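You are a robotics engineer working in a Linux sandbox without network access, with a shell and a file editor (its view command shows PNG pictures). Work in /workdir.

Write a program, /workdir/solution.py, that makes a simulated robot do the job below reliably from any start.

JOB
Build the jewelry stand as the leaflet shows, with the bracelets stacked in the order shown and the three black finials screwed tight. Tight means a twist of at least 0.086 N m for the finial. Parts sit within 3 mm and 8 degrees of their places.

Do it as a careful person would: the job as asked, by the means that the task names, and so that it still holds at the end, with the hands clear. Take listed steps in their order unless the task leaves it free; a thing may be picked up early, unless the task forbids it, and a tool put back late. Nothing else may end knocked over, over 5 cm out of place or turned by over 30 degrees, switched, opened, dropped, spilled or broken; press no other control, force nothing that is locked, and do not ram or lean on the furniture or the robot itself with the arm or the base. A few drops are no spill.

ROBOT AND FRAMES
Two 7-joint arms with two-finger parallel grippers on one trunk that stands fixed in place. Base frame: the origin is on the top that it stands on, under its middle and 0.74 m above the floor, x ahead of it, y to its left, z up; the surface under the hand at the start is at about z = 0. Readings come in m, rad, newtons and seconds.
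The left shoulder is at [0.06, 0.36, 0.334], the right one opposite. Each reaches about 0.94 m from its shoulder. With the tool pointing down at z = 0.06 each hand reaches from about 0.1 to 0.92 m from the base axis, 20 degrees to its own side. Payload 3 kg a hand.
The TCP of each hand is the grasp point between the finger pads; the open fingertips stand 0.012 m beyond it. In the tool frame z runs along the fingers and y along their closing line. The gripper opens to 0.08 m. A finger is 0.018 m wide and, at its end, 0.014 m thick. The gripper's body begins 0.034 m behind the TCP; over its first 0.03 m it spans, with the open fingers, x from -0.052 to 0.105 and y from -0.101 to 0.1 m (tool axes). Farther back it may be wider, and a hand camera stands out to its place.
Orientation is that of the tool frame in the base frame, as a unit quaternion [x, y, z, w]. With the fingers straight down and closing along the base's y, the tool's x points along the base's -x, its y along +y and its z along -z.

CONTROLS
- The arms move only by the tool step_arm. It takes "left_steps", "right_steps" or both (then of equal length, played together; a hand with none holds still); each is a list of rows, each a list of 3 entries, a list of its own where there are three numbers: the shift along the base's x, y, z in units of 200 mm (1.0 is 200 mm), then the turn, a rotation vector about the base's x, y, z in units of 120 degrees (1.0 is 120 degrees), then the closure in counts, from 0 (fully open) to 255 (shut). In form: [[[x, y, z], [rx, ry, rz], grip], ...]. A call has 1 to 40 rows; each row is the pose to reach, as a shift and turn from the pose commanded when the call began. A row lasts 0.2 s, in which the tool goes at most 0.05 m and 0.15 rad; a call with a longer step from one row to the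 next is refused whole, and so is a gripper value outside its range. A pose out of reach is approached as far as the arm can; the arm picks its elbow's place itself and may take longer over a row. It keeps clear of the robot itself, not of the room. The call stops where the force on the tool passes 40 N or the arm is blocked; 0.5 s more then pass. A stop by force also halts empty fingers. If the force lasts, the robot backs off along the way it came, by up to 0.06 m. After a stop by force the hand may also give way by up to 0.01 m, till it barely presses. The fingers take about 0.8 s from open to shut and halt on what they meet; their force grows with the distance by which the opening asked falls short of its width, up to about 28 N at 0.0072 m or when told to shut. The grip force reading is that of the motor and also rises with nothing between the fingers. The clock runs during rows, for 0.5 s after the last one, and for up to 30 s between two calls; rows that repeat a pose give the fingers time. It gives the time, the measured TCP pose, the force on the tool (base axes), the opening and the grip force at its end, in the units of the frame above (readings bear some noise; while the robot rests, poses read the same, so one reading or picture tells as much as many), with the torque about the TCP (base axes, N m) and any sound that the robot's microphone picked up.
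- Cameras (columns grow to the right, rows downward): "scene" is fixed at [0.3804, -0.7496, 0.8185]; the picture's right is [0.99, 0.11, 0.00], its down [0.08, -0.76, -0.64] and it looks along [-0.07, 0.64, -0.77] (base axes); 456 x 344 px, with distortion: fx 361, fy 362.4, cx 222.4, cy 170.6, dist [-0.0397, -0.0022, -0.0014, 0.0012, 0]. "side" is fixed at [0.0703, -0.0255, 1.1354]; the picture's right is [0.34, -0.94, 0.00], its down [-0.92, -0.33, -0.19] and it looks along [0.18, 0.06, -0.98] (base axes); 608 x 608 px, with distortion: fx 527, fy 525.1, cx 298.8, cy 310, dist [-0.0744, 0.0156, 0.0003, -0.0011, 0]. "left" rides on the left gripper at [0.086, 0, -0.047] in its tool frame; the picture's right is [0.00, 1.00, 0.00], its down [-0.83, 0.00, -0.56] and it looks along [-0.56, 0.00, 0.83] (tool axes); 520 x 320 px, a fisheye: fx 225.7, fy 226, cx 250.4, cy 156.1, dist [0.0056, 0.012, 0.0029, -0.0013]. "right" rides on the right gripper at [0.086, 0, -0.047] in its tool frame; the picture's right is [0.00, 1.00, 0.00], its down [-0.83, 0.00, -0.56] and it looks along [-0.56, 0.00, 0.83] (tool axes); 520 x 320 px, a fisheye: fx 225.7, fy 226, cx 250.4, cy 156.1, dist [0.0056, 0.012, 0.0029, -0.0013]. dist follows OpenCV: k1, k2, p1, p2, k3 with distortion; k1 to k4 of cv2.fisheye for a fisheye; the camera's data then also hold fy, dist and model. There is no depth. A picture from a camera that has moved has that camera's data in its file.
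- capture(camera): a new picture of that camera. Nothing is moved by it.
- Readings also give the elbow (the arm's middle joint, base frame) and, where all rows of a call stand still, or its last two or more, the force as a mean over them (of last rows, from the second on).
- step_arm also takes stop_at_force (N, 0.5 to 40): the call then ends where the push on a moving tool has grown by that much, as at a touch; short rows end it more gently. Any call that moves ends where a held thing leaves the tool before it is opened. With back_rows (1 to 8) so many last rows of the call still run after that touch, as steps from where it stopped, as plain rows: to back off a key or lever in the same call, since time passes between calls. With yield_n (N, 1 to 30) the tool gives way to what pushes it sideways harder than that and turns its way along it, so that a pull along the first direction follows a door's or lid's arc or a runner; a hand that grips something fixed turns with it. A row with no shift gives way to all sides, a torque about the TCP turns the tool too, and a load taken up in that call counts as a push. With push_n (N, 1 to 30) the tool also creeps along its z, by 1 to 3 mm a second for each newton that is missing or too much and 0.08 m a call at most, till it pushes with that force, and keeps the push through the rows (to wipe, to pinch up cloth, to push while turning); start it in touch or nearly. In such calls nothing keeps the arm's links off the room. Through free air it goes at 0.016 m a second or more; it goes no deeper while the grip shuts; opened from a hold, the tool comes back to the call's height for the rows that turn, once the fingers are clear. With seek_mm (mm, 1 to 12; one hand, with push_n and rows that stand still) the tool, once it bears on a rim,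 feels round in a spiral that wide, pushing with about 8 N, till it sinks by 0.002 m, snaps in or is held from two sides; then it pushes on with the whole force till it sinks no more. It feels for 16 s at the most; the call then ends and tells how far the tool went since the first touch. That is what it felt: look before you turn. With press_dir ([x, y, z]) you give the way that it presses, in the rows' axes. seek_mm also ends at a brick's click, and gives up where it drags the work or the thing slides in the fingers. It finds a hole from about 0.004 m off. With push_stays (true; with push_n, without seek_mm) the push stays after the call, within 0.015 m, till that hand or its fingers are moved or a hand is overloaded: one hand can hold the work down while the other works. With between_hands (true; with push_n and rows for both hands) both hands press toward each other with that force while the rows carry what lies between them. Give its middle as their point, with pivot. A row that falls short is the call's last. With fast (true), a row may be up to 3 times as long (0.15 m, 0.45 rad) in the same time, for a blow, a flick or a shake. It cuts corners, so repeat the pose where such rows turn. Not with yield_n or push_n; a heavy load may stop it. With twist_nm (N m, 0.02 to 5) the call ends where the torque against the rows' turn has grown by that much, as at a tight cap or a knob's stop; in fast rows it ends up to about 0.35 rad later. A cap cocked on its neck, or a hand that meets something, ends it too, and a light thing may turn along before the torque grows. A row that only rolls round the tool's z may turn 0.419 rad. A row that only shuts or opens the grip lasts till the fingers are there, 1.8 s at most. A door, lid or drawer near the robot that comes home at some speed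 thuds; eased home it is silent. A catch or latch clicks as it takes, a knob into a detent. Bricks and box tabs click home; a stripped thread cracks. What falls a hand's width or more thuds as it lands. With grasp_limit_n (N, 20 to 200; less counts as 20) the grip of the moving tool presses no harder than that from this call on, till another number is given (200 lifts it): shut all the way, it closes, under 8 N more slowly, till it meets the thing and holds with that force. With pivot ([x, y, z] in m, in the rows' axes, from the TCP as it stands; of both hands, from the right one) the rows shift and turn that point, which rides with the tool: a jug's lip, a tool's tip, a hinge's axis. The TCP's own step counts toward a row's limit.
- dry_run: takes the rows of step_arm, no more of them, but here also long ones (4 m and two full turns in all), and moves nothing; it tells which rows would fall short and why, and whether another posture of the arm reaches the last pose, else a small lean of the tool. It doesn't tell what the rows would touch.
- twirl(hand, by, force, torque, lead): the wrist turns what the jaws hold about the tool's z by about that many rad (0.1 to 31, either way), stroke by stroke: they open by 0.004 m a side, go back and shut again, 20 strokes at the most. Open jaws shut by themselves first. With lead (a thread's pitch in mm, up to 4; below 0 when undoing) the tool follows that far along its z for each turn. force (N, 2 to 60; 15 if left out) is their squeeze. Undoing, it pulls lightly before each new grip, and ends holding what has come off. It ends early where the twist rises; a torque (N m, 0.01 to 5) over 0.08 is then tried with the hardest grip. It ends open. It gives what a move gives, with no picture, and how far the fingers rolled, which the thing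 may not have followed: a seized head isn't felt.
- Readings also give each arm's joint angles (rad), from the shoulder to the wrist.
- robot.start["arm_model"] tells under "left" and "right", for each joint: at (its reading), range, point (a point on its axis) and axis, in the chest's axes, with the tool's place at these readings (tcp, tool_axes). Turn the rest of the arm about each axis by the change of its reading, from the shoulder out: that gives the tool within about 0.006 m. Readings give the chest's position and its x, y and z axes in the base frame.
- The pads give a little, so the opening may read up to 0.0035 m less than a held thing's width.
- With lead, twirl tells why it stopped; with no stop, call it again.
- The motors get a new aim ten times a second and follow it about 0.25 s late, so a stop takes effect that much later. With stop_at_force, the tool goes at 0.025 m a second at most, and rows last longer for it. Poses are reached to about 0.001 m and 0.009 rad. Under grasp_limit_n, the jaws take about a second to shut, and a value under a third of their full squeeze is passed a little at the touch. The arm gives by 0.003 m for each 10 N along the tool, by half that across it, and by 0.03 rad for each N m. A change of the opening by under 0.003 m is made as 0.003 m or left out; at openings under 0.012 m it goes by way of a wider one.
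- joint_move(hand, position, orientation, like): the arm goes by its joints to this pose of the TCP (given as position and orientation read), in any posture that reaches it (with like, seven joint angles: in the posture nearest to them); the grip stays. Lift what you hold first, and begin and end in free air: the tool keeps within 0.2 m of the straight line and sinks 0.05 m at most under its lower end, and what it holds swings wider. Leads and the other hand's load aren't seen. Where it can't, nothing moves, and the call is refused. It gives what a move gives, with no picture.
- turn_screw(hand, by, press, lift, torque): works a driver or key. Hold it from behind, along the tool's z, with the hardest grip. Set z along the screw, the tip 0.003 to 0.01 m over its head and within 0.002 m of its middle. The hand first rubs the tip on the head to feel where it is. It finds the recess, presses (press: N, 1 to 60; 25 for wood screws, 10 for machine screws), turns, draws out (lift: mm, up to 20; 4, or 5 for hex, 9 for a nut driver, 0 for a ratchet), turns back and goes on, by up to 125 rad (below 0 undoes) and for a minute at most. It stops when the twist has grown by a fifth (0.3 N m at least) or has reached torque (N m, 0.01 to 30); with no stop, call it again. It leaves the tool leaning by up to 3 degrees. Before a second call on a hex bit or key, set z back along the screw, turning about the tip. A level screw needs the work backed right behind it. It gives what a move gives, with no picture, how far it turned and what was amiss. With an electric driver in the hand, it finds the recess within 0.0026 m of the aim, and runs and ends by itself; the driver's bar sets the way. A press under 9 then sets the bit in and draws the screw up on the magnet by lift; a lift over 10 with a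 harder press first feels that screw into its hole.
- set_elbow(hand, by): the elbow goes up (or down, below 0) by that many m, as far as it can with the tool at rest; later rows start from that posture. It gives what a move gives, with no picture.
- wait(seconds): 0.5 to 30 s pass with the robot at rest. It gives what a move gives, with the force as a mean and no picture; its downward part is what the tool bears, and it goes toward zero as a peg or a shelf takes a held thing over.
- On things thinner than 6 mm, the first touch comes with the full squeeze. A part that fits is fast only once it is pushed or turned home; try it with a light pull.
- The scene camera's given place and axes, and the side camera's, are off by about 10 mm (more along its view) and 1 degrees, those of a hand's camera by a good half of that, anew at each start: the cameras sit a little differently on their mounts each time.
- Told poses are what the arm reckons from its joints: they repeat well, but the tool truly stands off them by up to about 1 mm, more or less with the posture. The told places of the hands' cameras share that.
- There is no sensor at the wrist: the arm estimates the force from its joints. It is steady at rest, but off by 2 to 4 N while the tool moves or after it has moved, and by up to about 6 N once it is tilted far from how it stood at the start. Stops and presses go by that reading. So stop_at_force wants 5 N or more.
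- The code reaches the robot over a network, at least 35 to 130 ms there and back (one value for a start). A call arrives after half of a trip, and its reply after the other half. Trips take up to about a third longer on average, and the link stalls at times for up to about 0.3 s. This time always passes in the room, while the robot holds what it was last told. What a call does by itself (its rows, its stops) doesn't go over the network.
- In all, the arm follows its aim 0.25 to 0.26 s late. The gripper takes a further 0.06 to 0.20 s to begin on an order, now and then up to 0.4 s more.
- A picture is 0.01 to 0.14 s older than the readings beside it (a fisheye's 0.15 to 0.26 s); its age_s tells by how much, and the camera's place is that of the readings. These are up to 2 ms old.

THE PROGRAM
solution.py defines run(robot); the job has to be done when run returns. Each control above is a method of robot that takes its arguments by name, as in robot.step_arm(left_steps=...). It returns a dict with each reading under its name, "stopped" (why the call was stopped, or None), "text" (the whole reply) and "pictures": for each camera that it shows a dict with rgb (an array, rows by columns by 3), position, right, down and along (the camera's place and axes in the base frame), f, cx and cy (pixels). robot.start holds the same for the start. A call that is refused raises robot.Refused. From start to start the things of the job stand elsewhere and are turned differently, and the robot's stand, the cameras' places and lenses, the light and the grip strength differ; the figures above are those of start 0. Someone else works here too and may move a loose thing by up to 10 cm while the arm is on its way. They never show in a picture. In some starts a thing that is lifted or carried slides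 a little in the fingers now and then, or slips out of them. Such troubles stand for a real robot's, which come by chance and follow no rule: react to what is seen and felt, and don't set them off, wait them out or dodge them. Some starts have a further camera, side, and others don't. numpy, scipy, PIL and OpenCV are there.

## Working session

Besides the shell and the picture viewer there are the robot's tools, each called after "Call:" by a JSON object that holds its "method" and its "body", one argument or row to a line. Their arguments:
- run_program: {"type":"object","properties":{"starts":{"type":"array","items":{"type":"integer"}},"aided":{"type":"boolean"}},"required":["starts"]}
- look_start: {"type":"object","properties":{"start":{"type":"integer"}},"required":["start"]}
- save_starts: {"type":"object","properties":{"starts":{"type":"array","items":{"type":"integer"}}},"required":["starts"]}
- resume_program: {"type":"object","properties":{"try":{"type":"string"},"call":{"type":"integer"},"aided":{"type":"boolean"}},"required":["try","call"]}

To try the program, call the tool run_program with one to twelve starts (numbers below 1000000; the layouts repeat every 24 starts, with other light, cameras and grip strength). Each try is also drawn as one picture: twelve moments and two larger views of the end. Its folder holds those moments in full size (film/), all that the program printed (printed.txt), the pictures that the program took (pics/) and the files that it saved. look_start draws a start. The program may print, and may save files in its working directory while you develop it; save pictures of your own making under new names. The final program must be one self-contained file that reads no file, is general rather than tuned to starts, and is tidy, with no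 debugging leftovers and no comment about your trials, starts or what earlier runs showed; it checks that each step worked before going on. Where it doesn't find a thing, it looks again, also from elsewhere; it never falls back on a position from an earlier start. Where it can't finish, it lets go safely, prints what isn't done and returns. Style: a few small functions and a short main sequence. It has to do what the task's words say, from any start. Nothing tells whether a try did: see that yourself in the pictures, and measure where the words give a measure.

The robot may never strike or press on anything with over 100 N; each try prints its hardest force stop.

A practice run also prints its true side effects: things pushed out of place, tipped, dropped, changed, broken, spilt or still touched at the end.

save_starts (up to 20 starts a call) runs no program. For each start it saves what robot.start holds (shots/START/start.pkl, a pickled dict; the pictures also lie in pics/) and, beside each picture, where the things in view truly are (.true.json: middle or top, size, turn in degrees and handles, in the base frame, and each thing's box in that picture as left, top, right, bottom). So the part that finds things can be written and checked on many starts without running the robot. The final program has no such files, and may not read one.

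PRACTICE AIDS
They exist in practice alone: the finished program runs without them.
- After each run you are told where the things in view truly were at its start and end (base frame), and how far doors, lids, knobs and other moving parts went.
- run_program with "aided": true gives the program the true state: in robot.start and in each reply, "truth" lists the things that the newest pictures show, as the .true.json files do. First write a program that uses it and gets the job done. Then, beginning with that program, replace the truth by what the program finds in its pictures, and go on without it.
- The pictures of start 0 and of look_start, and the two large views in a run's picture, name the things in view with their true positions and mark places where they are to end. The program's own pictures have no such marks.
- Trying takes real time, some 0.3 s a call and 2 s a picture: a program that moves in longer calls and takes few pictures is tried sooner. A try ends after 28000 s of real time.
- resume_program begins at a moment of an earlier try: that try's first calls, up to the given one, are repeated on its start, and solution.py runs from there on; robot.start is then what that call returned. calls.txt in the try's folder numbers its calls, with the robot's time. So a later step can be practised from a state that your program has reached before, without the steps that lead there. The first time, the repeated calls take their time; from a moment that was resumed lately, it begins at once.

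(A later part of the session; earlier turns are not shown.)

View /tmp/l1.png

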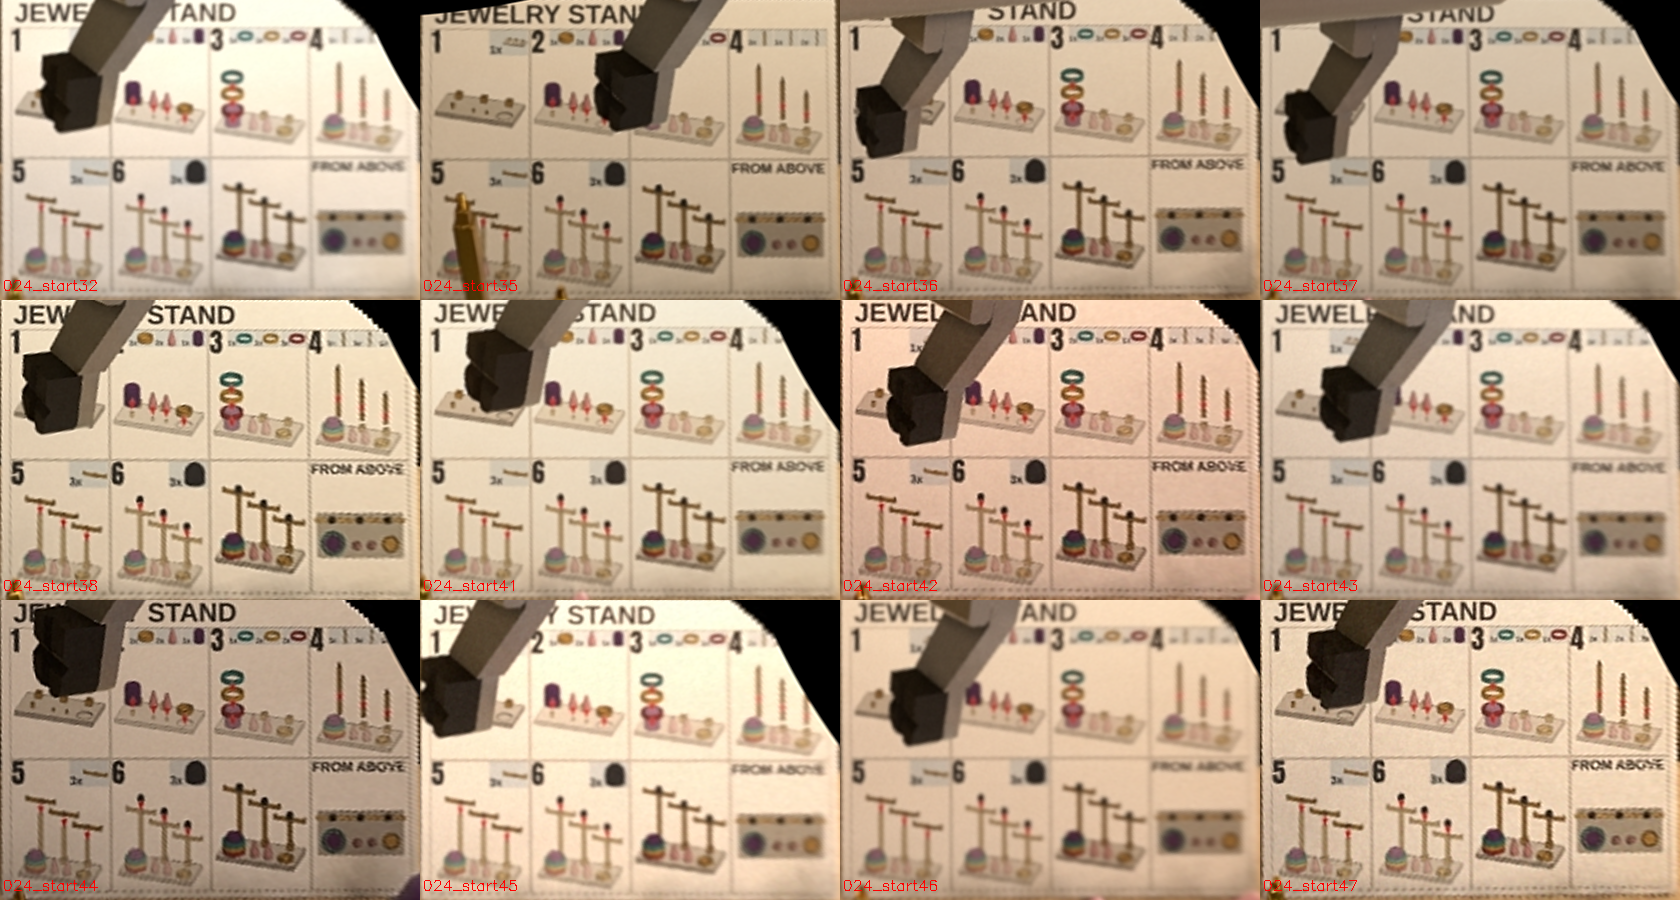

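View /tmp/l2.png

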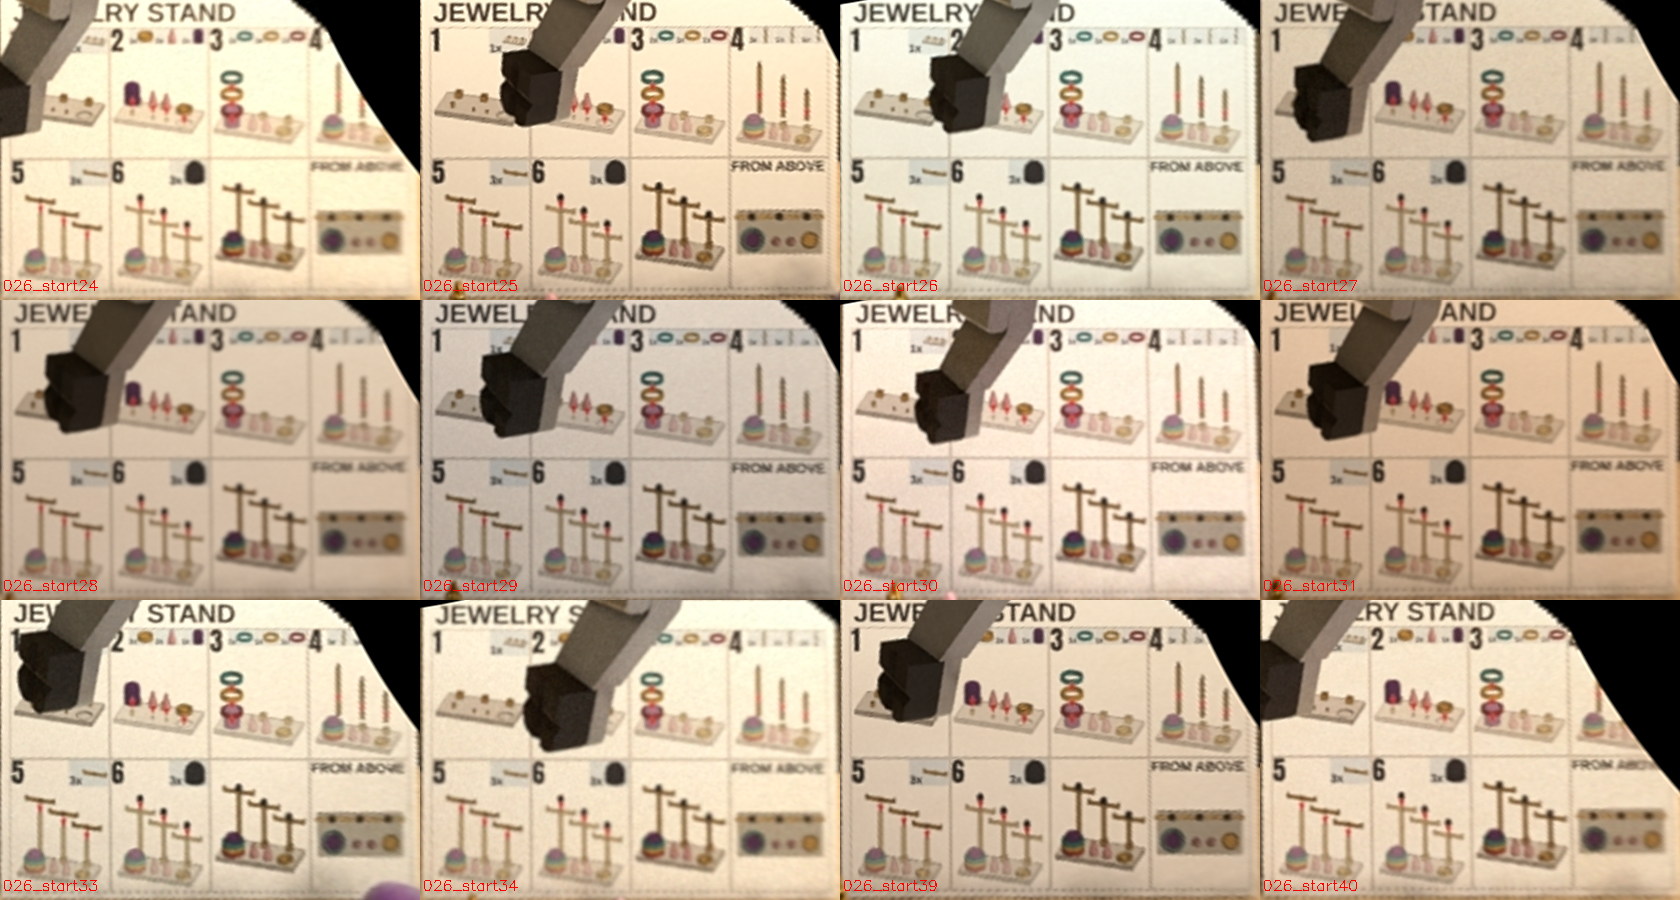

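Call:
{"method": "run_program", "body": {
  "starts": [48,49,50,51,52,53,54,55,57,58,63,64]
}}

```text
start 48: the program ran to its end; ended at 1866 s after 1058 calls; force stops 0; side effects: none; picture: runs/031_start48/film.png
truly, at the start (base frame, m): marble base middle [0.346, -0.05, 0.026], turned -90.0 degrees; bracelet column middle [0.404, -0.26, 0.042], turned -34.0 degrees; resin bracelet middle [0.218, -0.394, 0.014], turned 129.0 degrees; resin bracelet middle [0.198, -0.276, 0.012], turned 176.0 degrees; resin bracelet middle [0.479, -0.406, 0.014], turned -68.0 degrees; ring cone middle [0.399, 0.16, 0.035], turned -177.0 degrees; ring cone middle [0.447, -0.054, 0.035], turned 84.0 degrees; earring cup middle [0.464, -0.125, 0.015], turned -90.0 degrees; tall brass post middle [0.441, 0.205, 0.111], turned -90.0 degrees; necklace bar middle [0.305, 0.36, 0.01], turned 42.0 degrees; medium brass post middle [0.441, 0.26, 0.091], turned -90.0 degrees; necklace bar middle [0.384, 0.299, 0.015], turned -83.0 degrees; short brass post middle [0.441, 0.15, 0.071], turned -90.0 degrees; necklace bar middle [0.197, -0.013, 0.013], turned 62.0 degrees; finial middle [0.212, 0.393, 0.012], turned 94.0 degrees; finial middle [0.209, 0.218, 0.016], turned -105.0 degrees
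truly, at the end (base frame, m): marble base middle [0.346, -0.05, 0.026], turned -90.0 degrees; bracelet column middle [0.32, 0.038, 0.06], turned 100.0 degrees; resin bracelet middle [0.32, 0.039, 0.032], turned -115.0 degrees; resin bracelet middle [0.321, 0.038, 0.048], turned -86.0 degrees; resin bracelet middle [0.321, 0.039, 0.064], turned -151.0 degrees; ring cone middle [0.314, -0.086, 0.053], turned -66.0 degrees; ring cone middle [0.314, -0.038, 0.053], turned 113.0 degrees; earring cup middle [0.319, -0.148, 0.027], turned -61.0 degrees; tall brass post middle [0.394, 0.04, 0.129], turned 90.0 degrees; necklace bar middle [0.394, 0.04, 0.223], turned 90.0 degrees; medium brass post middle [0.394, -0.05, 0.109], turned -177.0 degrees; necklace bar middle [0.394, -0.14, 0.143], turned 90.0 degrees; short brass post middle [0.394, -0.14, 0.089], turned -88.0 degrees; necklace bar middle [0.394, -0.05, 0.183], turned 88.0 degrees; finial middle [0.394, 0.04, 0.235], turned -8.0 degrees; finial middle [0.394, -0.05, 0.195], turned -143.0 degrees
Trying again: the teal bracelet slipped out of the fingers.
Trying again: the bar slipped out of the fingers.

start 49: the program ran to its end; ended at 1873 s after 1009 calls; force stops 0; side effects: none; picture: runs/031_start49/film.png
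truly, at the start (base frame, m): marble base middle [0.346, -0.05, 0.026], turned -90.0 degrees; bracelet column middle [0.46, -0.202, 0.042], turned 9.0 degrees; resin bracelet middle [0.211, -0.428, 0.012], turned -135.0 degrees; resin bracelet middle [0.237, -0.282, 0.014], turned -153.0 degrees; resin bracelet middle [0.357, -0.411, 0.014], turned -35.0 degrees; ring cone middle [0.479, 0.069, 0.035], turned -19.0 degrees; ring cone middle [0.374, -0.254, 0.035], turned 10.0 degrees; earring cup middle [0.464, -0.125, 0.015], turned -90.0 degrees; tall brass post middle [0.441, 0.205, 0.111], turned -90.0 degrees; necklace bar middle [0.466, 0.353, 0.015], turned -100.0 degrees; medium brass post middle [0.441, 0.26, 0.091], turned -90.0 degrees; necklace bar middle [0.187, 0.342, 0.009], turned 81.0 degrees; short brass post middle [0.441, 0.15, 0.071], turned -90.0 degrees; necklace bar middle [0.198, 0.007, 0.012], turned -108.0 degrees; finial middle [0.257, 0.198, 0.018], turned 93.0 degrees; finial middle [0.332, 0.395, 0.012], turned 177.0 degrees
truly, at the end (base frame, m): marble base middle [0.346, -0.049, 0.026], turned -90.0 degrees; bracelet column middle [0.32, 0.039, 0.06], turned 95.0 degrees; resin bracelet middle [0.32, 0.039, 0.032], turned 178.0 degrees; resin bracelet middle [0.321, 0.038, 0.048], turned -78.0 degrees; resin bracelet middle [0.319, 0.04, 0.064], turned 5.0 degrees; ring cone middle [0.314, -0.085, 0.053], turned 59.0 degrees; ring cone middle [0.314, -0.037, 0.053], turned -6.0 degrees; earring cup middle [0.319, -0.148, 0.027], turned -61.0 degrees; tall brass post middle [0.394, 0.041, 0.129], turned 93.0 degrees; necklace bar middle [0.394, -0.14, 0.143], turned 89.0 degrees; medium brass post middle [0.394, -0.049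, 0.109], turned 177.0 degrees; necklace bar middle [0.394, 0.041, 0.223], turned 88.0 degrees; short brass post middle [0.394, -0.139, 0.089], turned 92.0 degrees; necklace bar middle [0.394, -0.049, 0.183], turned -90.0 degrees; finial middle [0.394, 0.041, 0.235], turned 56.0 degrees; finial middle [0.394, -0.049, 0.195], turned 64.0 degrees
Trying again: the fingers missed the bar.

start 50: the program ran to its end; ended at 1719 s after 975 calls; force stops 0; side effects: none; picture: runs/031_start50/film.png
truly, at the start (base frame, m): marble base middle [0.346, -0.05, 0.026], turned -90.0 degrees; bracelet column middle [0.456, -0.27, 0.042], turned -21.0 degrees; resin bracelet middle [0.275, -0.397, 0.014], turned -32.0 degrees; resin bracelet middle [0.286, -0.265, 0.014], turned -90.0 degrees; resin bracelet middle [0.457, -0.392, 0.014], turned -136.0 degrees; ring cone middle [0.401, 0.15, 0.035], turned -129.0 degrees; ring cone middle [0.485, 0.088, 0.035], turned 102.0 degrees; earring cup middle [0.464, -0.125, 0.015], turned -90.0 degrees; tall brass post middle [0.441, 0.205, 0.111], turned -90.0 degrees; necklace bar middle [0.469, 0.31, 0.015], turned 167.0 degrees; medium brass post middle [0.441, 0.26, 0.091], turned -90.0 degrees; necklace bar middle [0.239, 0.368, 0.01], turned 45.0 degrees; short brass post middle [0.441, 0.15, 0.071], turned -90.0 degrees; necklace bar middle [0.356, 0.19, 0.023], turned -90.0 degrees; finial middle [0.21, 0.149, 0.016], turned -3.0 degrees; finial middle [0.249, 0.099, 0.018], turned 96.0 degrees
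truly, at the end (base frame, m): marble base middle [0.346, -0.05, 0.026], turned -90.0 degrees; bracelet column middle [0.32, 0.038, 0.06], turned -63.0 degrees; resin bracelet middle [0.32, 0.038, 0.032], turned 72.0 degrees; resin bracelet middle [0.321, 0.037, 0.048], turned 31.0 degrees; resin bracelet middle [0.32, 0.038, 0.064], turned -75.0 degrees; ring cone middle [0.315, -0.086, 0.053], turned -24.0 degrees; ring cone middle [0.314, -0.038, 0.053], turned 160.0 degrees; earring cup middle [0.319, -0.148, 0.027], turned -31.0 degrees; tall brass post middle [0.394, 0.04, 0.129], turned 92.0 degrees; necklace bar middle [0.394, -0.14, 0.143], turned 87.0 degrees; medium brass post middle [0.394, -0.05, 0.109], turned -178.0 degrees; necklace bar middle [0.394, 0.04, 0.223], turned -89.0 degrees; short brass post middle [0.394, -0.14, 0.089], turned -88.0 degrees; necklace bar middle [0.394, -0.05, 0.183], turned -90.0 degrees; finial middle [0.394, -0.14, 0.155], turned 13.0 degrees; finial middle [0.394, 0.04, 0.235], turned 154.0 degrees

start 51: the program ran to its end; ended at 1019 s after 643 calls; force stops 0; side effects: none; picture: runs/031_start51/film.png
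truly, at the start (base frame, m): marble base middle [0.3, 0.041, 0.026], turned -76.0 degrees; bracelet column middle [0.394, -0.161, 0.042], turned 121.0 degrees; resin bracelet middle [0.181, -0.235, 0.011], turned -59.0 degrees; resin bracelet middle [0.286, -0.165, 0.014], turned -90.0 degrees; resin bracelet middle [0.337, -0.376, 0.012], turned -96.0 degrees; ring cone middle [0.473, 0.143, 0.035], turned -136.0 degrees; ring cone middle [0.46, 0.064, 0.035], turned -112.0 degrees; earring cup middle [0.464, -0.025, 0.015], turned -90.0 degrees; tall brass post middle [0.441, 0.305, 0.111], turned -90.0 degrees; necklace bar middle [0.329, 0.485, 0.013], turned -64.0 degrees; medium brass post middle [0.441, 0.36, 0.091], turned -90.0 degrees; necklace bar middle [0.339, 0.294, 0.023], turned 134.0 degrees; short brass post middle [0.441, 0.25, 0.071], turned -90.0 degrees; necklace bar middle [0.199, 0.263, 0.009], turned -86.0 degrees; finial middle [0.409, 0.437, 0.018], turned 40.0 degrees; finial middle [0.461, 0.442, 0.018], turned -85.0 degrees
truly, at the end (base frame, m): marble base middle [0.3, 0.041, 0.026], turned -76.0 degrees; bracelet column middle [0.253, 0.12, 0.06], turned 179.0 degrees; resin bracelet middle [0.253, 0.118, 0.032], turned 33.0 degrees; resin bracelet middle [0.254, 0.12, 0.048], turned 112.0 degrees; resin bracelet middle [0.254, 0.12, 0.064], turned -22.0 degrees; ring cone middle [0.278, -0.002, 0.053], turned 177.0 degrees; ring cone middle [0.266, 0.045, 0.053], turned 159.0 degrees; earring cup middle [0.297, -0.06, 0.027], turned -58.0 degrees; tall brass post middle [0.325, 0.14, 0.129], turned -166.0 degrees; necklace bar middle [0.329, 0.486, 0.013], turned -64.0 degrees; medium brass post middle [0.452, 0.168,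 0.091], turned 125.0 degrees; necklace bar middle [0.339, 0.294, 0.023], turned 134.0 degrees; short brass post middle [0.441, 0.25, 0.071], turned -90.0 degrees; necklace bar middle [0.199, 0.263, 0.009], turned -86.0 degrees; finial middle [0.409, 0.437, 0.018], turned 40.0 degrees; finial middle [0.461, 0.442, 0.018], turned -85.0 degrees
Trying again: the yellow bracelet slipped out of the fingers.
Trying again: the medium post slipped out of the fingers.
Trying again: no medium post is in sight and within reach.
Trying again: no medium post is in sight and within reach.
Trying again: the medium post is not where it was.
Trying again: the medium post is not where it was.
Trying again: the medium post is not where it was.
Trying again: no medium post is in sight and within reach.
Trying again: no medium post is in sight and within reach.
Trying again: no medium post is in sight and within reach.
Trying again: the medium post is not where it was.
Trying again: no medium post is in sight and within reach.
Not done: the medium post could not be fitted. Still to be fitted: medium post, short post, bar, finial.

start 52: the program ran to its end; ended at 2043 s after 1119 calls; force stops 0; side effects: none; picture: runs/031_start52/film.png
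truly, at the start (base frame, m): marble base middle [0.346, 0.05, 0.026], turned -90.0 degrees; bracelet column middle [0.423, -0.175, 0.042], turned -4.0 degrees; resin bracelet middle [0.202, -0.307, 0.012], turned -153.0 degrees; resin bracelet middle [0.233, -0.191, 0.014], turned 156.0 degrees; resin bracelet middle [0.408, -0.314, 0.014], turned 140.0 degrees; ring cone middle [0.479, 0.26, 0.035], turned -148.0 degrees; ring cone middle [0.466, 0.195, 0.035], turned 0.0 degrees; earring cup middle [0.464, -0.025, 0.015], turned -90.0 degrees; tall brass post middle [0.441, 0.305, 0.111], turned -90.0 degrees; necklace bar middle [0.316, 0.48, 0.012], turned 145.0 degrees; medium brass post middle [0.441, 0.36, 0.091], turned -90.0 degrees; necklace bar middle [0.48, 0.357, 0.015], turned 101.0 degrees; short brass post middle [0.441, 0.25, 0.071], turned -90.0 degrees; necklace bar middle [0.328, 0.354, 0.02], turned -59.0 degrees; finial middle [0.405, 0.343, 0.018], turned 148.0 degrees; finial middle [0.249, 0.305, 0.018], turned -166.0 degrees
truly, at the end (base frame, m): marble base middle [0.346, 0.05, 0.026], turned -90.0 degrees; bracelet column middle [0.319, 0.138, 0.06], turned 57.0 degrees; resin bracelet middle [0.32, 0.139, 0.032], turned 55.0 degrees; resin bracelet middle [0.319, 0.138, 0.048], turned 5.0 degrees; resin bracelet middle [0.32, 0.139, 0.064], turned -160.0 degrees; ring cone middle [0.314, 0.014, 0.053], turned -55.0 degrees; ring cone middle [0.313, 0.062, 0.053], turned -1.0 degrees; earring cup middle [0.319, -0.048, 0.027], turned 31.0 degrees; tall brass post middle [0.394, 0.14, 0.129], turned -89.0 degrees; necklace bar middle [0.394, -0.04, 0.143], turned -92.0 degrees; medium brass post middle [0.394, 0.05, 0.109],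 turned 177.0 degrees; necklace bar middle [0.394, 0.05, 0.183], turned -88.0 degrees; short brass post middle [0.394, -0.04, 0.089], turned -178.0 degrees; necklace bar middle [0.394, 0.14, 0.223], turned -89.0 degrees; finial middle [0.394, -0.04, 0.155], turned -125.0 degrees; finial middle [0.394, 0.14, 0.235], turned -174.0 degrees
Trying again: the cone slipped out of the fingers.
Trying again: the bar slipped out of the fingers.
Trying again: the bar has moved.

start 53: the program ran to its end; ended at 1545 s after 908 calls; force stops 0; side effects: none; picture: runs/031_start53/film.png
truly, at the start (base frame, m): marble base middle [0.346, -0.05, 0.026], turned -90.0 degrees; bracelet column middle [0.467, -0.212, 0.042], turned 108.0 degrees; resin bracelet middle [0.225, -0.391, 0.014], turned -36.0 degrees; resin bracelet middle [0.224, -0.259, 0.014], turned -53.0 degrees; resin bracelet middle [0.354, -0.347, 0.014], turned -90.0 degrees; ring cone middle [0.454, -0.04, 0.035], turned -145.0 degrees; ring cone middle [0.308, -0.224, 0.035], turned 98.0 degrees; earring cup middle [0.464, -0.125, 0.015], turned -90.0 degrees; tall brass post middle [0.441, 0.205, 0.111], turned -90.0 degrees; necklace bar middle [0.226, 0.231, 0.019], turned -160.0 degrees; medium brass post middle [0.441, 0.26, 0.091], turned -90.0 degrees; necklace bar middle [0.196, 0.114, 0.012], turned -73.0 degrees; short brass post middle [0.441, 0.15, 0.071], turned -90.0 degrees; necklace bar middle [0.245, 0.322, 0.015], turned -125.0 degrees; finial middle [0.328, 0.363, 0.012], turned -161.0 degrees; finial middle [0.401, 0.207, 0.018], turned 66.0 degrees
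truly, at the end (base frame, m): marble base middle [0.346, -0.05, 0.026], turned -90.0 degrees; bracelet column middle [0.321, 0.038, 0.06], turned 153.0 degrees; resin bracelet middle [0.321, 0.038, 0.032], turned -157.0 degrees; resin bracelet middle [0.321, 0.037, 0.048], turned 66.0 degrees; resin bracelet middle [0.32, 0.038, 0.064], turned -42.0 degrees; ring cone middle [0.315, -0.038, 0.053], turned -128.0 degrees; ring cone middle [0.315, -0.086, 0.053], turned -93.0 degrees; earring cup middle [0.319, -0.147, 0.027], turned -17.0 degrees; tall brass post middle [0.394, 0.04, 0.129], turned -88.0 degrees; necklace bar middle [0.394, 0.04, 0.223], turned 90.0 degrees; medium brass post middle [0.394, -0.05, 0.109], turned -179.0 degrees; necklace bar middle [0.394, -0.14, 0.143], turned 89.0 degrees; short brass post middle [0.394, -0.14, 0.089], turned -178.0 degrees; necklace bar middle [0.394, -0.05, 0.183], turned 90.0 degrees; finial middle [0.394, -0.14, 0.155], turned 174.0 degrees; finial middle [0.394, -0.05, 0.195], turned 46.0 degrees

start 54: the program ran to its end; ended at 1816 s after 988 calls; force stops 0; side effects: none; picture: runs/031_start54/film.png
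truly, at the start (base frame, m): marble base middle [0.252, 0.108, 0.026], turned 90.0 degrees; bracelet column middle [0.407, -0.121, 0.042], turned 178.0 degrees; resin bracelet middle [0.236, -0.23, 0.014], turned -90.0 degrees; resin bracelet middle [0.11, -0.215, 0.008], turned -92.0 degrees; resin bracelet middle [0.332, -0.221, 0.014], turned -173.0 degrees; ring cone middle [0.43, 0.252, 0.035], turned 11.0 degrees; ring cone middle [0.302, -0.11, 0.035], turned 166.0 degrees; earring cup middle [0.389, -0.001, 0.015], turned -122.0 degrees; tall brass post middle [0.391, 0.355, 0.111], turned -90.0 degrees; necklace bar middle [0.301, 0.551, 0.009], turned -178.0 degrees; medium brass post middle [0.391, 0.41, 0.091], turned -90.0 degrees; necklace bar middle [0.296, 0.362, 0.021], turned 31.0 degrees; short brass post middle [0.391, 0.3, 0.071], turned -90.0 degrees; necklace bar middle [0.461, 0.463, 0.009], turned -98.0 degrees; finial middle [0.193, 0.55, 0.012], turned 11.0 degrees; finial middle [0.379, 0.472, 0.018], turned -80.0 degrees
truly, at the end (base frame, m): marble base middle [0.252, 0.108, 0.026], turned 90.0 degrees; bracelet column middle [0.278, 0.02, 0.06], turned 162.0 degrees; resin bracelet middle [0.278, 0.019, 0.032], turned 50.0 degrees; resin bracelet middle [0.279, 0.019, 0.048], turned 70.0 degrees; resin bracelet middle [0.279, 0.021, 0.064], turned 51.0 degrees; ring cone middle [0.285, 0.144, 0.053], turned -31.0 degrees; ring cone middle [0.284, 0.096, 0.053], turned -148.0 degrees; earring cup middle [0.282, 0.206, 0.027], turned -2.0 degrees; tall brass post middle [0.204, 0.018, 0.129], turned 2.0 degrees; necklace bar middle [0.205, 0.198, 0.143], turned 88.0 degrees; medium brass post middle [0.204, 0.108, 0.109],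 turned -178.0 degrees; necklace bar middle [0.204, 0.019, 0.223], turned 88.0 degrees; short brass post middle [0.205, 0.198, 0.089], turned -178.0 degrees; necklace bar middle [0.205, 0.108, 0.183], turned 90.0 degrees; finial middle [0.204, 0.108, 0.195], turned -48.0 degrees; finial middle [0.205, 0.198, 0.155], turned 68.0 degrees

start 55: the program ran to its end; ended at 1304 s after 683 calls; force stops 0; side effects: none; picture: runs/031_start55/film.png
truly, at the start (base frame, m): marble base middle [0.346, 0.0, 0.026], turned -90.0 degrees; bracelet column middle [0.386, -0.198, 0.042], turned 130.0 degrees; resin bracelet middle [0.242, -0.347, 0.014], turned 60.0 degrees; resin bracelet middle [0.127, -0.211, 0.008], turned 59.0 degrees; resin bracelet middle [0.43, -0.361, 0.014], turned -128.0 degrees; ring cone middle [0.402, 0.187, 0.035], turned 14.0 degrees; ring cone middle [0.451, 0.031, 0.035], turned -55.0 degrees; earring cup middle [0.308, -0.198, 0.015], turned 0.0 degrees; tall brass post middle [0.441, 0.255, 0.111], turned -90.0 degrees; necklace bar middle [0.483, 0.384, 0.015], turned -35.0 degrees; medium brass post middle [0.441, 0.31, 0.091], turned -90.0 degrees; necklace bar middle [0.228, -0.011, 0.015], turned -102.0 degrees; short brass post middle [0.441, 0.2, 0.071], turned -90.0 degrees; necklace bar middle [0.328, 0.421, 0.009], turned 173.0 degrees; finial middle [0.489, 0.239, 0.018], turned 67.0 degrees; finial middle [0.385, 0.354, 0.018], turned -159.0 degrees
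truly, at the end (base frame, m): marble base middle [0.346, 0.0, 0.026], turned -90.0 degrees; bracelet column middle [0.32, 0.088, 0.06], turned 176.0 degrees; resin bracelet middle [0.242, -0.347, 0.014], turned 60.0 degrees; resin bracelet middle [0.127, -0.211, 0.008], turned 59.0 degrees; resin bracelet middle [0.43, -0.361, 0.014], turned -128.0 degrees; ring cone middle [0.336, -0.008, 0.034], turned 136.0 degrees; ring cone middle [0.314, 0.013, 0.053], turned -129.0 degrees; earring cup middle [0.319, -0.098, 0.027], turned -177.0 degrees; tall brass post middle [0.441, 0.255, 0.111], turned -90.0 degrees; necklace bar middle [0.483, 0.384, 0.015], turned -35.0 degrees; medium brass post middle [0.441, 0.31, 0.091], turned -90.0 degrees; necklace bar middle [0.228, -0.011, 0.015], turned -102.0 degrees; short brass post middle [0.441, 0.2, 0.071], turned -90.0 degrees; necklace bar middle [0.328, 0.421, 0.009], turned 173.0 degrees; finial middle [0.489, 0.239, 0.018], turned 67.0 degrees; finial middle [0.385, 0.354, 0.018], turned -159.0 degrees
Trying again: the cone slipped out of the fingers.
Trying again: the cone has moved.
Trying again: the fingers met something on their way down to the cone.
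Trying again: the cone has moved.
Trying again: the cone does not sit in its place.
Trying again: the cone cannot be gripped where it lies.
Trying again: no cone is in sight and within reach.
Trying again: the cone cannot be gripped where it lies.
Trying again: no cone is in sight and within reach.
Trying again: the cone is not where it was.
Trying again: the cone cannot be gripped where it lies.
Trying again: no cone is in sight and within reach.
Trying again: the cone cannot be gripped where it lies.
Trying again: no cone is in sight and within reach.
Trying again: the cone cannot be gripped where it lies.
Trying again: no cone is in sight and within reach.
Trying again: the cone cannot be gripped where it lies.
Not done: the cone could not be fitted. Still to be fitted: cone, red bracelet, yellow bracelet, teal bracelet, tall post, medium post, short post, bar, finial.

start 57: the program ran to its end; ended at 1810 s after 938 calls; force stops 0; side effects: none; picture: runs/031_start57/film.png
truly, at the start (base frame, m): marble base middle [0.346, -0.05, 0.026], turned -90.0 degrees; bracelet column middle [0.466, -0.196, 0.042], turned -87.0 degrees; resin bracelet middle [0.198, -0.402, 0.012], turned 161.0 degrees; resin bracelet middle [0.264, -0.269, 0.014], turned 33.0 degrees; resin bracelet middle [0.401, -0.343, 0.014], turned -54.0 degrees; ring cone middle [0.452, 0.051, 0.035], turned 140.0 degrees; ring cone middle [0.399, 0.144, 0.035], turned 165.0 degrees; earring cup middle [0.46, -0.08, 0.015], turned -2.0 degrees; tall brass post middle [0.441, 0.205, 0.111], turned -90.0 degrees; necklace bar middle [0.222, 0.163, 0.015], turned -46.0 degrees; medium brass post middle [0.441, 0.26, 0.091], turned -90.0 degrees; necklace bar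 middle [0.48, 0.327, 0.015], turned 39.0 degrees; short brass post middle [0.441, 0.15, 0.071], turned -90.0 degrees; necklace bar middle [0.226, 0.045, 0.015], turned 79.0 degrees; finial middle [0.226, 0.388, 0.012], turned -73.0 degrees; finial middle [0.295, 0.247, 0.018], turned 78.0 degrees
truly, at the end (base frame, m): marble base middle [0.346, -0.05, 0.026], turned -90.0 degrees; bracelet column middle [0.32, 0.038, 0.06], turned -25.0 degrees; resin bracelet middle [0.32, 0.038, 0.032], turned -128.0 degrees; resin bracelet middle [0.32, 0.039, 0.048], turned 2.0 degrees; resin bracelet middle [0.321, 0.039, 0.064], turned -10.0 degrees; ring cone middle [0.315, -0.038, 0.053], turned -144.0 degrees; ring cone middle [0.314, -0.086, 0.053], turned -136.0 degrees; earring cup middle [0.318, -0.147, 0.027], turned 70.0 degrees; tall brass post middle [0.394, 0.04, 0.129], turned -88.0 degrees; necklace bar middle [0.394, -0.05, 0.183], turned -90.0 degrees; medium brass post middle [0.394, -0.05, 0.109], turned -180.0 degrees; necklace bar middle [0.394, -0.14, 0.143], turned 88.0 degrees; short brass post middle [0.394, -0.14, 0.089], turned -88.0 degrees; necklace bar middle [0.394, 0.04, 0.223], turned 90.0 degrees; finial middle [0.394, -0.05, 0.195], turned -154.0 degrees; finial middle [0.394, 0.04, 0.235], turned -79.0 degrees

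start 58: the program ran to its end; ended at 1768 s after 947 calls; force stops 0; side effects: none; picture: runs/031_start58/film.png
truly, at the start (base frame, m): marble base middle [0.243, -0.031, 0.026], turned 0.0 degrees; bracelet column middle [0.414, -0.319, 0.042], turned -96.0 degrees; resin bracelet middle [0.229, -0.454, 0.014], turned -90.0 degrees; resin bracelet middle [0.23, -0.339, 0.014], turned -90.0 degrees; resin bracelet middle [0.368, -0.511, 0.014], turned -136.0 degrees; ring cone middle [0.432, -0.05, 0.035], turned -176.0 degrees; ring cone middle [0.393, -0.133, 0.035], turned 78.0 degrees; earring cup middle [0.377, -0.233, 0.015], turned 18.0 degrees; tall brass post middle [0.386, 0.131, 0.111], turned -90.0 degrees; necklace bar middle [0.304, 0.274, 0.015], turned 87.0 degrees; medium brass post middle [0.386, 0.186, 0.091], turned -90.0 degrees; necklace bar middle [0.234, 0.32, 0.012], turned 67.0 degrees; short brass post middle [0.386, 0.076, 0.071], turned -90.0 degrees; necklace bar middle [0.347, 0.138, 0.015], turned -84.0 degrees; finial middle [0.372, 0.255, 0.018], turned 169.0 degrees; finial middle [0.188, 0.099, 0.018], turned 150.0 degrees
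truly, at the end (base frame, m): marble base middle [0.243, -0.031, 0.026], turned 0.0 degrees; bracelet column middle [0.155, -0.057, 0.06], turned -34.0 degrees; resin bracelet middle [0.156, -0.057, 0.032], turned 77.0 degrees; resin bracelet middle [0.156, -0.056, 0.048], turned -93.0 degrees; resin bracelet middle [0.154, -0.056, 0.064], turned -94.0 degrees; ring cone middle [0.279, -0.062, 0.053], turned -133.0 degrees; ring cone middle [0.231, -0.062, 0.053], turned -177.0 degrees; earring cup middle [0.341, -0.058, 0.027], turned -88.0 degrees; tall brass post middle [0.153, 0.017, 0.129], turned -178.0 degrees; necklace bar middle [0.333, 0.017, 0.143], turned -180.0 degrees; medium brass post middle [0.243, 0.017, 0.109], turned -87.0 degrees; necklace bar middle [0.242, 0.017, 0.183], turned 0.0 degrees; short brass post middle [0.333, 0.018, 0.089], turned -88.0 degrees; necklace bar middle [0.153, 0.017, 0.223], turned -179.0 degrees; finial middle [0.153, 0.017, 0.235], turned 158.0 degrees; finial middle [0.333, 0.018, 0.155], turned 61.0 degrees
Trying again: the bar cannot be gripped where it lies.

start 63: the program ran to its end; ended at 1744 s after 969 calls; force stops 0; side effects: none; picture: runs/031_start63/film.png
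truly, at the start (base frame, m): marble base middle [0.346, -0.05, 0.026], turned -90.0 degrees; bracelet column middle [0.417, -0.271, 0.042], turned 58.0 degrees; resin bracelet middle [0.219, -0.409, 0.014], turned 121.0 degrees; resin bracelet middle [0.236, -0.273, 0.014], turned 10.0 degrees; resin bracelet middle [0.343, -0.362, 0.014], turned 89.0 degrees; ring cone middle [0.455, 0.057, 0.035], turned 100.0 degrees; ring cone middle [0.447, 0.005, 0.035], turned -108.0 degrees; earring cup middle [0.464, -0.125, 0.015], turned -90.0 degrees; tall brass post middle [0.441, 0.205, 0.111], turned -90.0 degrees; necklace bar middle [0.217, 0.222, 0.018], turned -150.0 degrees; medium brass post middle [0.441, 0.26, 0.091], turned -90.0 degrees; necklace bar middle [0.235, 0.007, 0.015], turned 85.0 degrees; short brass post middle [0.441, 0.15, 0.071], turned -90.0 degrees; necklace bar middle [0.326, 0.19, 0.023], turned -120.0 degrees; finial middle [0.238, 0.397, 0.012], turned 34.0 degrees; finial middle [0.435, 0.365, 0.012], turned -5.0 degrees
truly, at the end (base frame, m): marble base middle [0.346, -0.05, 0.026], turned -90.0 degrees; bracelet column middle [0.319, 0.038, 0.06], turned -180.0 degrees; resin bracelet middle [0.32, 0.038, 0.032], turned -162.0 degrees; resin bracelet middle [0.32, 0.037, 0.048], turned 86.0 degrees; resin bracelet middle [0.32, 0.039, 0.064], turned 148.0 degrees; ring cone middle [0.314, -0.086, 0.053], turned -172.0 degrees; ring cone middle [0.314, -0.038, 0.053], turned -90.0 degrees; earring cup middle [0.318, -0.148, 0.027], turned -61.0 degrees; tall brass post middle [0.394, 0.04, 0.129], turned 90.0 degrees; necklace bar middle [0.394, -0.05, 0.183], turned -91.0 degrees; medium brass post middle [0.394, -0.05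, 0.109], turned -178.0 degrees; necklace bar middle [0.394, 0.04, 0.223], turned 90.0 degrees; short brass post middle [0.394, -0.14, 0.089], turned -87.0 degrees; necklace bar middle [0.394, -0.14, 0.143], turned -91.0 degrees; finial middle [0.394, 0.04, 0.235], turned -74.0 degrees; finial middle [0.394, -0.14, 0.155], turned 164.0 degrees

start 64: the program ran to its end; ended at 1618 s after 898 calls; force stops 0; side effects: none; picture: runs/031_start64/film.png
truly, at the start (base frame, m): marble base middle [0.349, 0.04, 0.026], turned -90.0 degrees; bracelet column middle [0.459, -0.179, 0.042], turned 162.0 degrees; resin bracelet middle [0.202, -0.324, 0.012], turned -155.0 degrees; resin bracelet middle [0.126, -0.156, 0.008], turned 80.0 degrees; resin bracelet middle [0.44, -0.309, 0.014], turned -71.0 degrees; ring cone middle [0.464, 0.155, 0.035], turned 48.0 degrees; ring cone middle [0.37, -0.126, 0.035], turned -96.0 degrees; earring cup middle [0.468, 0.038, 0.015], turned -93.0 degrees; tall brass post middle [0.444, 0.295, 0.111], turned -90.0 degrees; necklace bar middle [0.206, 0.039, 0.009], turned -89.0 degrees; medium brass post middle [0.444, 0.35, 0.091], turned -90.0 degrees; necklace bar middle [0.464, 0.429, 0.015], turned -122.0 degrees; short brass post middle [0.444, 0.24, 0.071], turned -90.0 degrees; necklace bar middle [0.201, 0.38, 0.01], turned -16.0 degrees; finial middle [0.489, 0.318, 0.018], turned -78.0 degrees; finial middle [0.287, 0.448, 0.015], turned -148.0 degrees
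truly, at the end (base frame, m): marble base middle [0.349, 0.04, 0.026], turned -90.0 degrees; bracelet column middle [0.323, 0.128, 0.06], turned -135.0 degrees; resin bracelet middle [0.323, 0.129, 0.032], turned -18.0 degrees; resin bracelet middle [0.323, 0.128, 0.048], turned -71.0 degrees; resin bracelet middle [0.323, 0.128, 0.064], turned -180.0 degrees; ring cone middle [0.317, 0.004, 0.053], turned 2.0 degrees; ring cone middle [0.317, 0.053, 0.053], turned -146.0 degrees; earring cup middle [0.32, -0.058, 0.027], turned -178.0 degrees; tall brass post middle [0.397, 0.13, 0.129], turned 90.0 degrees; necklace bar middle [0.397, 0.04, 0.183], turned -92.0 degrees; medium brass post middle [0.397, 0.04, 0.109], turned -178.0 degrees; necklace bar middle [0.397, -0.05, 0.143], turned 88.0 degrees; short brass post middle [0.397, -0.05, 0.089], turned -178.0 degrees; necklace bar middle [0.398, 0.13, 0.223], turned 90.0 degrees; finial middle [0.397, -0.05, 0.155], turned -178.0 degrees; finial middle [0.397, 0.04, 0.195], turned -48.0 degrees
```

```bash
cd /workdir; cp -r src good031
ls runs/031_start55/ runs/031_start55/film; ls runs/031_start55/pics | wc -l; ls runs/031_start55/pics | sed -n 1,12p; ls runs/031_start51/pics | wc -l; cat off.py; cat fake.py; cat t9.py; cat mont.py
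```

```text
runs/031_start55/:
calls.txt
film
film.png
pics
printed.txt
solution.py

runs/031_start55/film:
00_0s.png
01_39s.png
02_68s.png
03_139s.png
04_196s.png
05_274s.png
06_350s.png
07_532s.png
08_766s.png
09_1019s.png
10_1132s.png
11_1304s.png
350
000_left.json
000_left.png
000_right.json
000_right.png
000_scene.json
000_scene.png
000_side.json
000_side.png
007_left.json
007_left.png
009_right.json
009_right.png
328
import glob,pickle,time,sys
exec(''.join(open(f).read() for f in sorted(glob.glob('/workdir/src/[0-8]*.py'))))
from mont import mont
np.set_printoptions(precision=1,suppress=True,linewidth=170)
class A:
    def __init__(s,n): s.name=n; s.mount=np.array([[0,-.827,-.5622,.0858],[1,0,0,0],[0,-.5622,.827,-.0472],[0,0,0,1]])
def oldviews(run,arms):
    V=[]
    for p in pickle.load(open(f'/workdir/runs/{run}/shots.pkl','rb')):
        h=p['cam']
        if h not in arms: continue
        T=shift(p['read'][h+'_position']); T[:3,:3]=Rotation.from_quat(p['read'][h+'_orientation']).as_matrix()
        V.append(View(arms[h],p,T,p['read'][h+'_gripper_width']))
    return V
def overlay(v,bodies,k=2,crop=None,size=380):
    im=cv2.resize(np.uint8(v.picture['rgb']),None,fx=k,fy=k,interpolation=cv2.INTER_CUBIC)
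    for b in bodies:
        P=carried(b.pose,b.shape.edges_seen(carried(inv(b.pose),place(v.eye)),False)[0]); P=P[v.sees(P)]
        for u in ((v.pixels(P)+.5)*k-.5).round().astype(int): im[u[1]:u[1]+1+k//5,u[0]:u[0]+1+k//5]=(0,0,255) if k<3 else (0,255,255)
    if crop is not None:
        uv=v.pixels(crop.skin).clip([0,0],[520,320]); c=(uv.min(0)+uv.max(0))*k/2; r=int((np.ptp(uv,axis=0).max()/2+10)*k)
        im=cv2.resize(cv2.getRectSubPix(im,(2*r,2*r),tuple(map(float,c))),(size,size),interpolation=cv2.INTER_AREA)
    return im
def load(run):
    LOG=pickle.load(open(glob.glob(f'/workdir/runs/{run}/views.pkl')[0],'rb')); arms={h:A(h) for h in('left','right')}; V=[]
    for e in LOG: arms[e['arm']].mount=e['mount']
    for i,e in enumerate(LOG):
        p=dict(e['picture']); p['rgb']=cv2.imdecode(p['rgb'],1); v=View(arms[e['arm']],p,e['tool'],e['opening']); v.tag=e['tag']; v.truth=e['truth']; v.e=e; v.index=i; V.append(v)
    return V
def benchof(v):
    b=Bench.__new__(Bench); b.loose=[]; b.fitted=[]; b.leaflets=[]; b.letdowns=[]
    for n,pose,f in v.e['bodies']:
        if n=='mat': b.mat=Body(MAT,pose)
        elif n=='leaflet': b.leaflets.append(Body(LEAFLET,pose))
        elif n=='base': b.base=Body(BASE,pose)
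        else: (b.fitted if f else b.loose).append(Part(KINDS[n],pose))
    return b
# kinematic stand-in for the robot, for planning tests
from off import *
import json
class Fake:
    class Refused(Exception): pass
    def __init__(s,n):
        s.start=pickle.load(open(f'/workdir/shots/{n}/start.pkl','rb')); s.L={h:Linkage(s.start['arm_model'][h],s.start['chest position']) for h in('left','right')}
        s.q={h:np.array(s.start[h+'_joint angles']) for h in s.L}; s.w={h:.08 for h in s.L}; s.t=0; s.n=0; s.minw=0
    def rep(s):
        r={'stopped':None,'text':''}; s.n+=1
        for h in s.L:
            T=s.L[h].frames(s.q[h])[2][0]; r.update({h+'_position':place(T),h+'_orientation':Rotation.from_matrix(T[:3,:3]).as_quat(),h+'_joint angles':s.q[h],h+'_ft_force':[0,0,0],h+'_wrist_torque':[0,0,0],h+'_gripper_width':s.w[h]})
        return r
    def wait(s,seconds): s.t+=seconds; return s.rep()
    def capture(s,camera): return s.start
    def joint_move(s,hand,position,orientation,like): s.t+=1+1.28*abs(like-s.q[hand]).max(); s.q[hand]=np.array(like); return s.rep()
    def step_arm(s,**k):
        for h in s.L:
            T=s.L[h].frames(s.q[h])[2][0]
            for a,b,g in k.get(h+'_steps',[]):
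                s.q[h]=s.L[h].followed(s.q[h],nudged(T,np.r_[np.multiply(a,.2),np.multiply(b,120*DEG)]),1)[-1]; s.w[h]=max(s.minw,.08*(1-g/255)); s.t+=.2
                if s.L[h].slack(s.q[h])<0: print('!! joint limit',h)
        s.t+=.5; return s.rep()
def truth(n):
    T={}
    for f in glob.glob(f'/workdir/shots/{n}/pics/*.true.json'):
        for t in json.load(open(f))['things']: T[(t['name'],tuple(t['centre']))]=t
    return list(T.values())
def setup(n):
    r=Fake(n); b=Bench(r); cols=list(BRACELET_ORDER)
    for t in truth(n):
        nm=t['name']; R=turn(t['yaw']*DEG*Z); c=np.array(t['centre'])
        if nm=='marble base': b.base=Body(BASE,shift(c)@R@shift(-BASE.middle)); continue
        k=KINDS[cols.pop()+' bracelet' if nm=='resin bracelet' else nm.replace('brass ','') if 'post' in nm else nm.split()[-1]]
        if k.name=='tall post': b.mat=Body(MAT,shift(c[0]-.085,c[1]-.255,0))
        if t['tilt']>12: R=R@turn(t['tilt']*DEG*X)
        p=Part(k,shift(c)@R@shift(-k.shape.middle)); b.loose.append(p)
    b.leaflets=[Body(LEAFLET,b.mat.pose@shift(.163,[-50,22,51,-10,-5,40,50,20,-10,-50,41,128,30,0,0,-13,-70,0,10,0,-50,20,0,0][n]*MM,0))]
    for a in b.arms:
        a.slide(shift(-0.02, 0, 0.38 - a.tool[2, 3]) @ a.tool, 0.04); a.slide(shift(0.37, a.tool[1, 3], 0.36) @ downward(0, 34 * DEG), 0.04)
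    return r,b
def state(run,i):
    e=pickle.load(open(f'/workdir/runs/{run}/views.pkl','rb'))[i]; r=Fake(int(run.split('start')[1])%24); r.start.update(e['model'])
    r.L={h:Linkage(r.start['arm_model'][h],r.start['chest position']) for h in r.L}
    for h,q in zip(('left','right'),e['joints']): r.q[h]=np.array(q)
    r.w[e['arm']]=e['opening']; b=Bench(r)
    for n,pose,f in e['bodies']:
        if n=='mat': b.mat=Body(MAT,pose)
        elif n=='leaflet': b.leaflets.append(Body(LEAFLET,pose))
        elif n=='base': b.base=Body(BASE,pose)
        else: (b.fitted if f else b.loose).append(Part(KINDS[n],pose))
    for a,m,l in zip(b.arms,e['mounts'],e['load']):
        a.mount=m; a.read(r.rep()); a.hover=a.tool
        if l: a.load=b.loose[l[0]]; a.hold,a.gripped,_,a.hover=l[1:]; a.closure=255; r.minw=a.opening
    return r,b
from fake import *
name=sys.argv[1]; rg=np.random.default_rng(1); r,b=setup(0); k=KINDS[name]
for seat in (s for st in leaflet(b) for s in st):
    if seat.kind is k and seat.carrier.kind.name=='medium post': break
    p=[p for p in b.loose if p.kind is seat.kind][0]; p.pose=seat.home; b.loose.remove(p); b.fitted.append(p)
b.loose=[]; t0=time.time(); ok=[]
while time.time()-t0<500:
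    xy=rg.uniform([.18,-.3],[.52,.2]); R=turn(rg.uniform(0,6.3)*Z)@turn(np.pi/2*X*(rg.random()<.6)); p=Part(k,shift(*xy,0)@R@shift(-k.shape.middle))
    if not b.level_under(p,.001): continue
    p.pose=shift((b.ground(p.skin)-p.skin[:,2]).max()*Z)@p.pose
    if min(cKDTree(o.skin[o.skin[:,2]>p.skin[:,2].min()+.002]).query(p.skin)[0].min() for o in b.bodies() if o.skin[:,2].max()>p.skin[:,2].min()+.003)<.003: continue
    b.loose=[p]; c=0 if choose(b,[p],seat) else 1 if choose(b,[p],seat,True) else 2; b.loose=[]; ok.append(c)
    if c==2: print(name,'FAIL',(p.middle*1000).round(),'lean %.0f'%(lean(p.pose)/DEG),flush=True)
print(name,np.bincount(ok))
import sys,pickle,numpy as np,cv2
from PIL import Image
def mont(ims,out,cols=3,scale=1,labels=None,rot=False):
    L=[]
    for i,im in enumerate(ims):
        im=np.asarray(im,np.uint8)
        if rot: im=im[::-1,::-1]
        im=cv2.resize(im,None,fx=scale,fy=scale,interpolation=cv2.INTER_CUBIC if scale>=1 else cv2.INTER_AREA)
        cv2.putText(im,str(labels[i] if labels else i),(3,16),0,0.55,(0,255,255),2); L.append(im)
    h=max(a.shape[0] for a in L); w=max(a.shape[1] for a in L)
    W=np.zeros((h*((len(L)+cols-1)//cols),w*cols,3),np.uint8)
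    for i,a in enumerate(L): W[h*(i//cols):h*(i//cols)+a.shape[0],w*(i%cols):w*(i%cols)+a.shape[1]]=a
    Image.fromarray(W).save(out)
```

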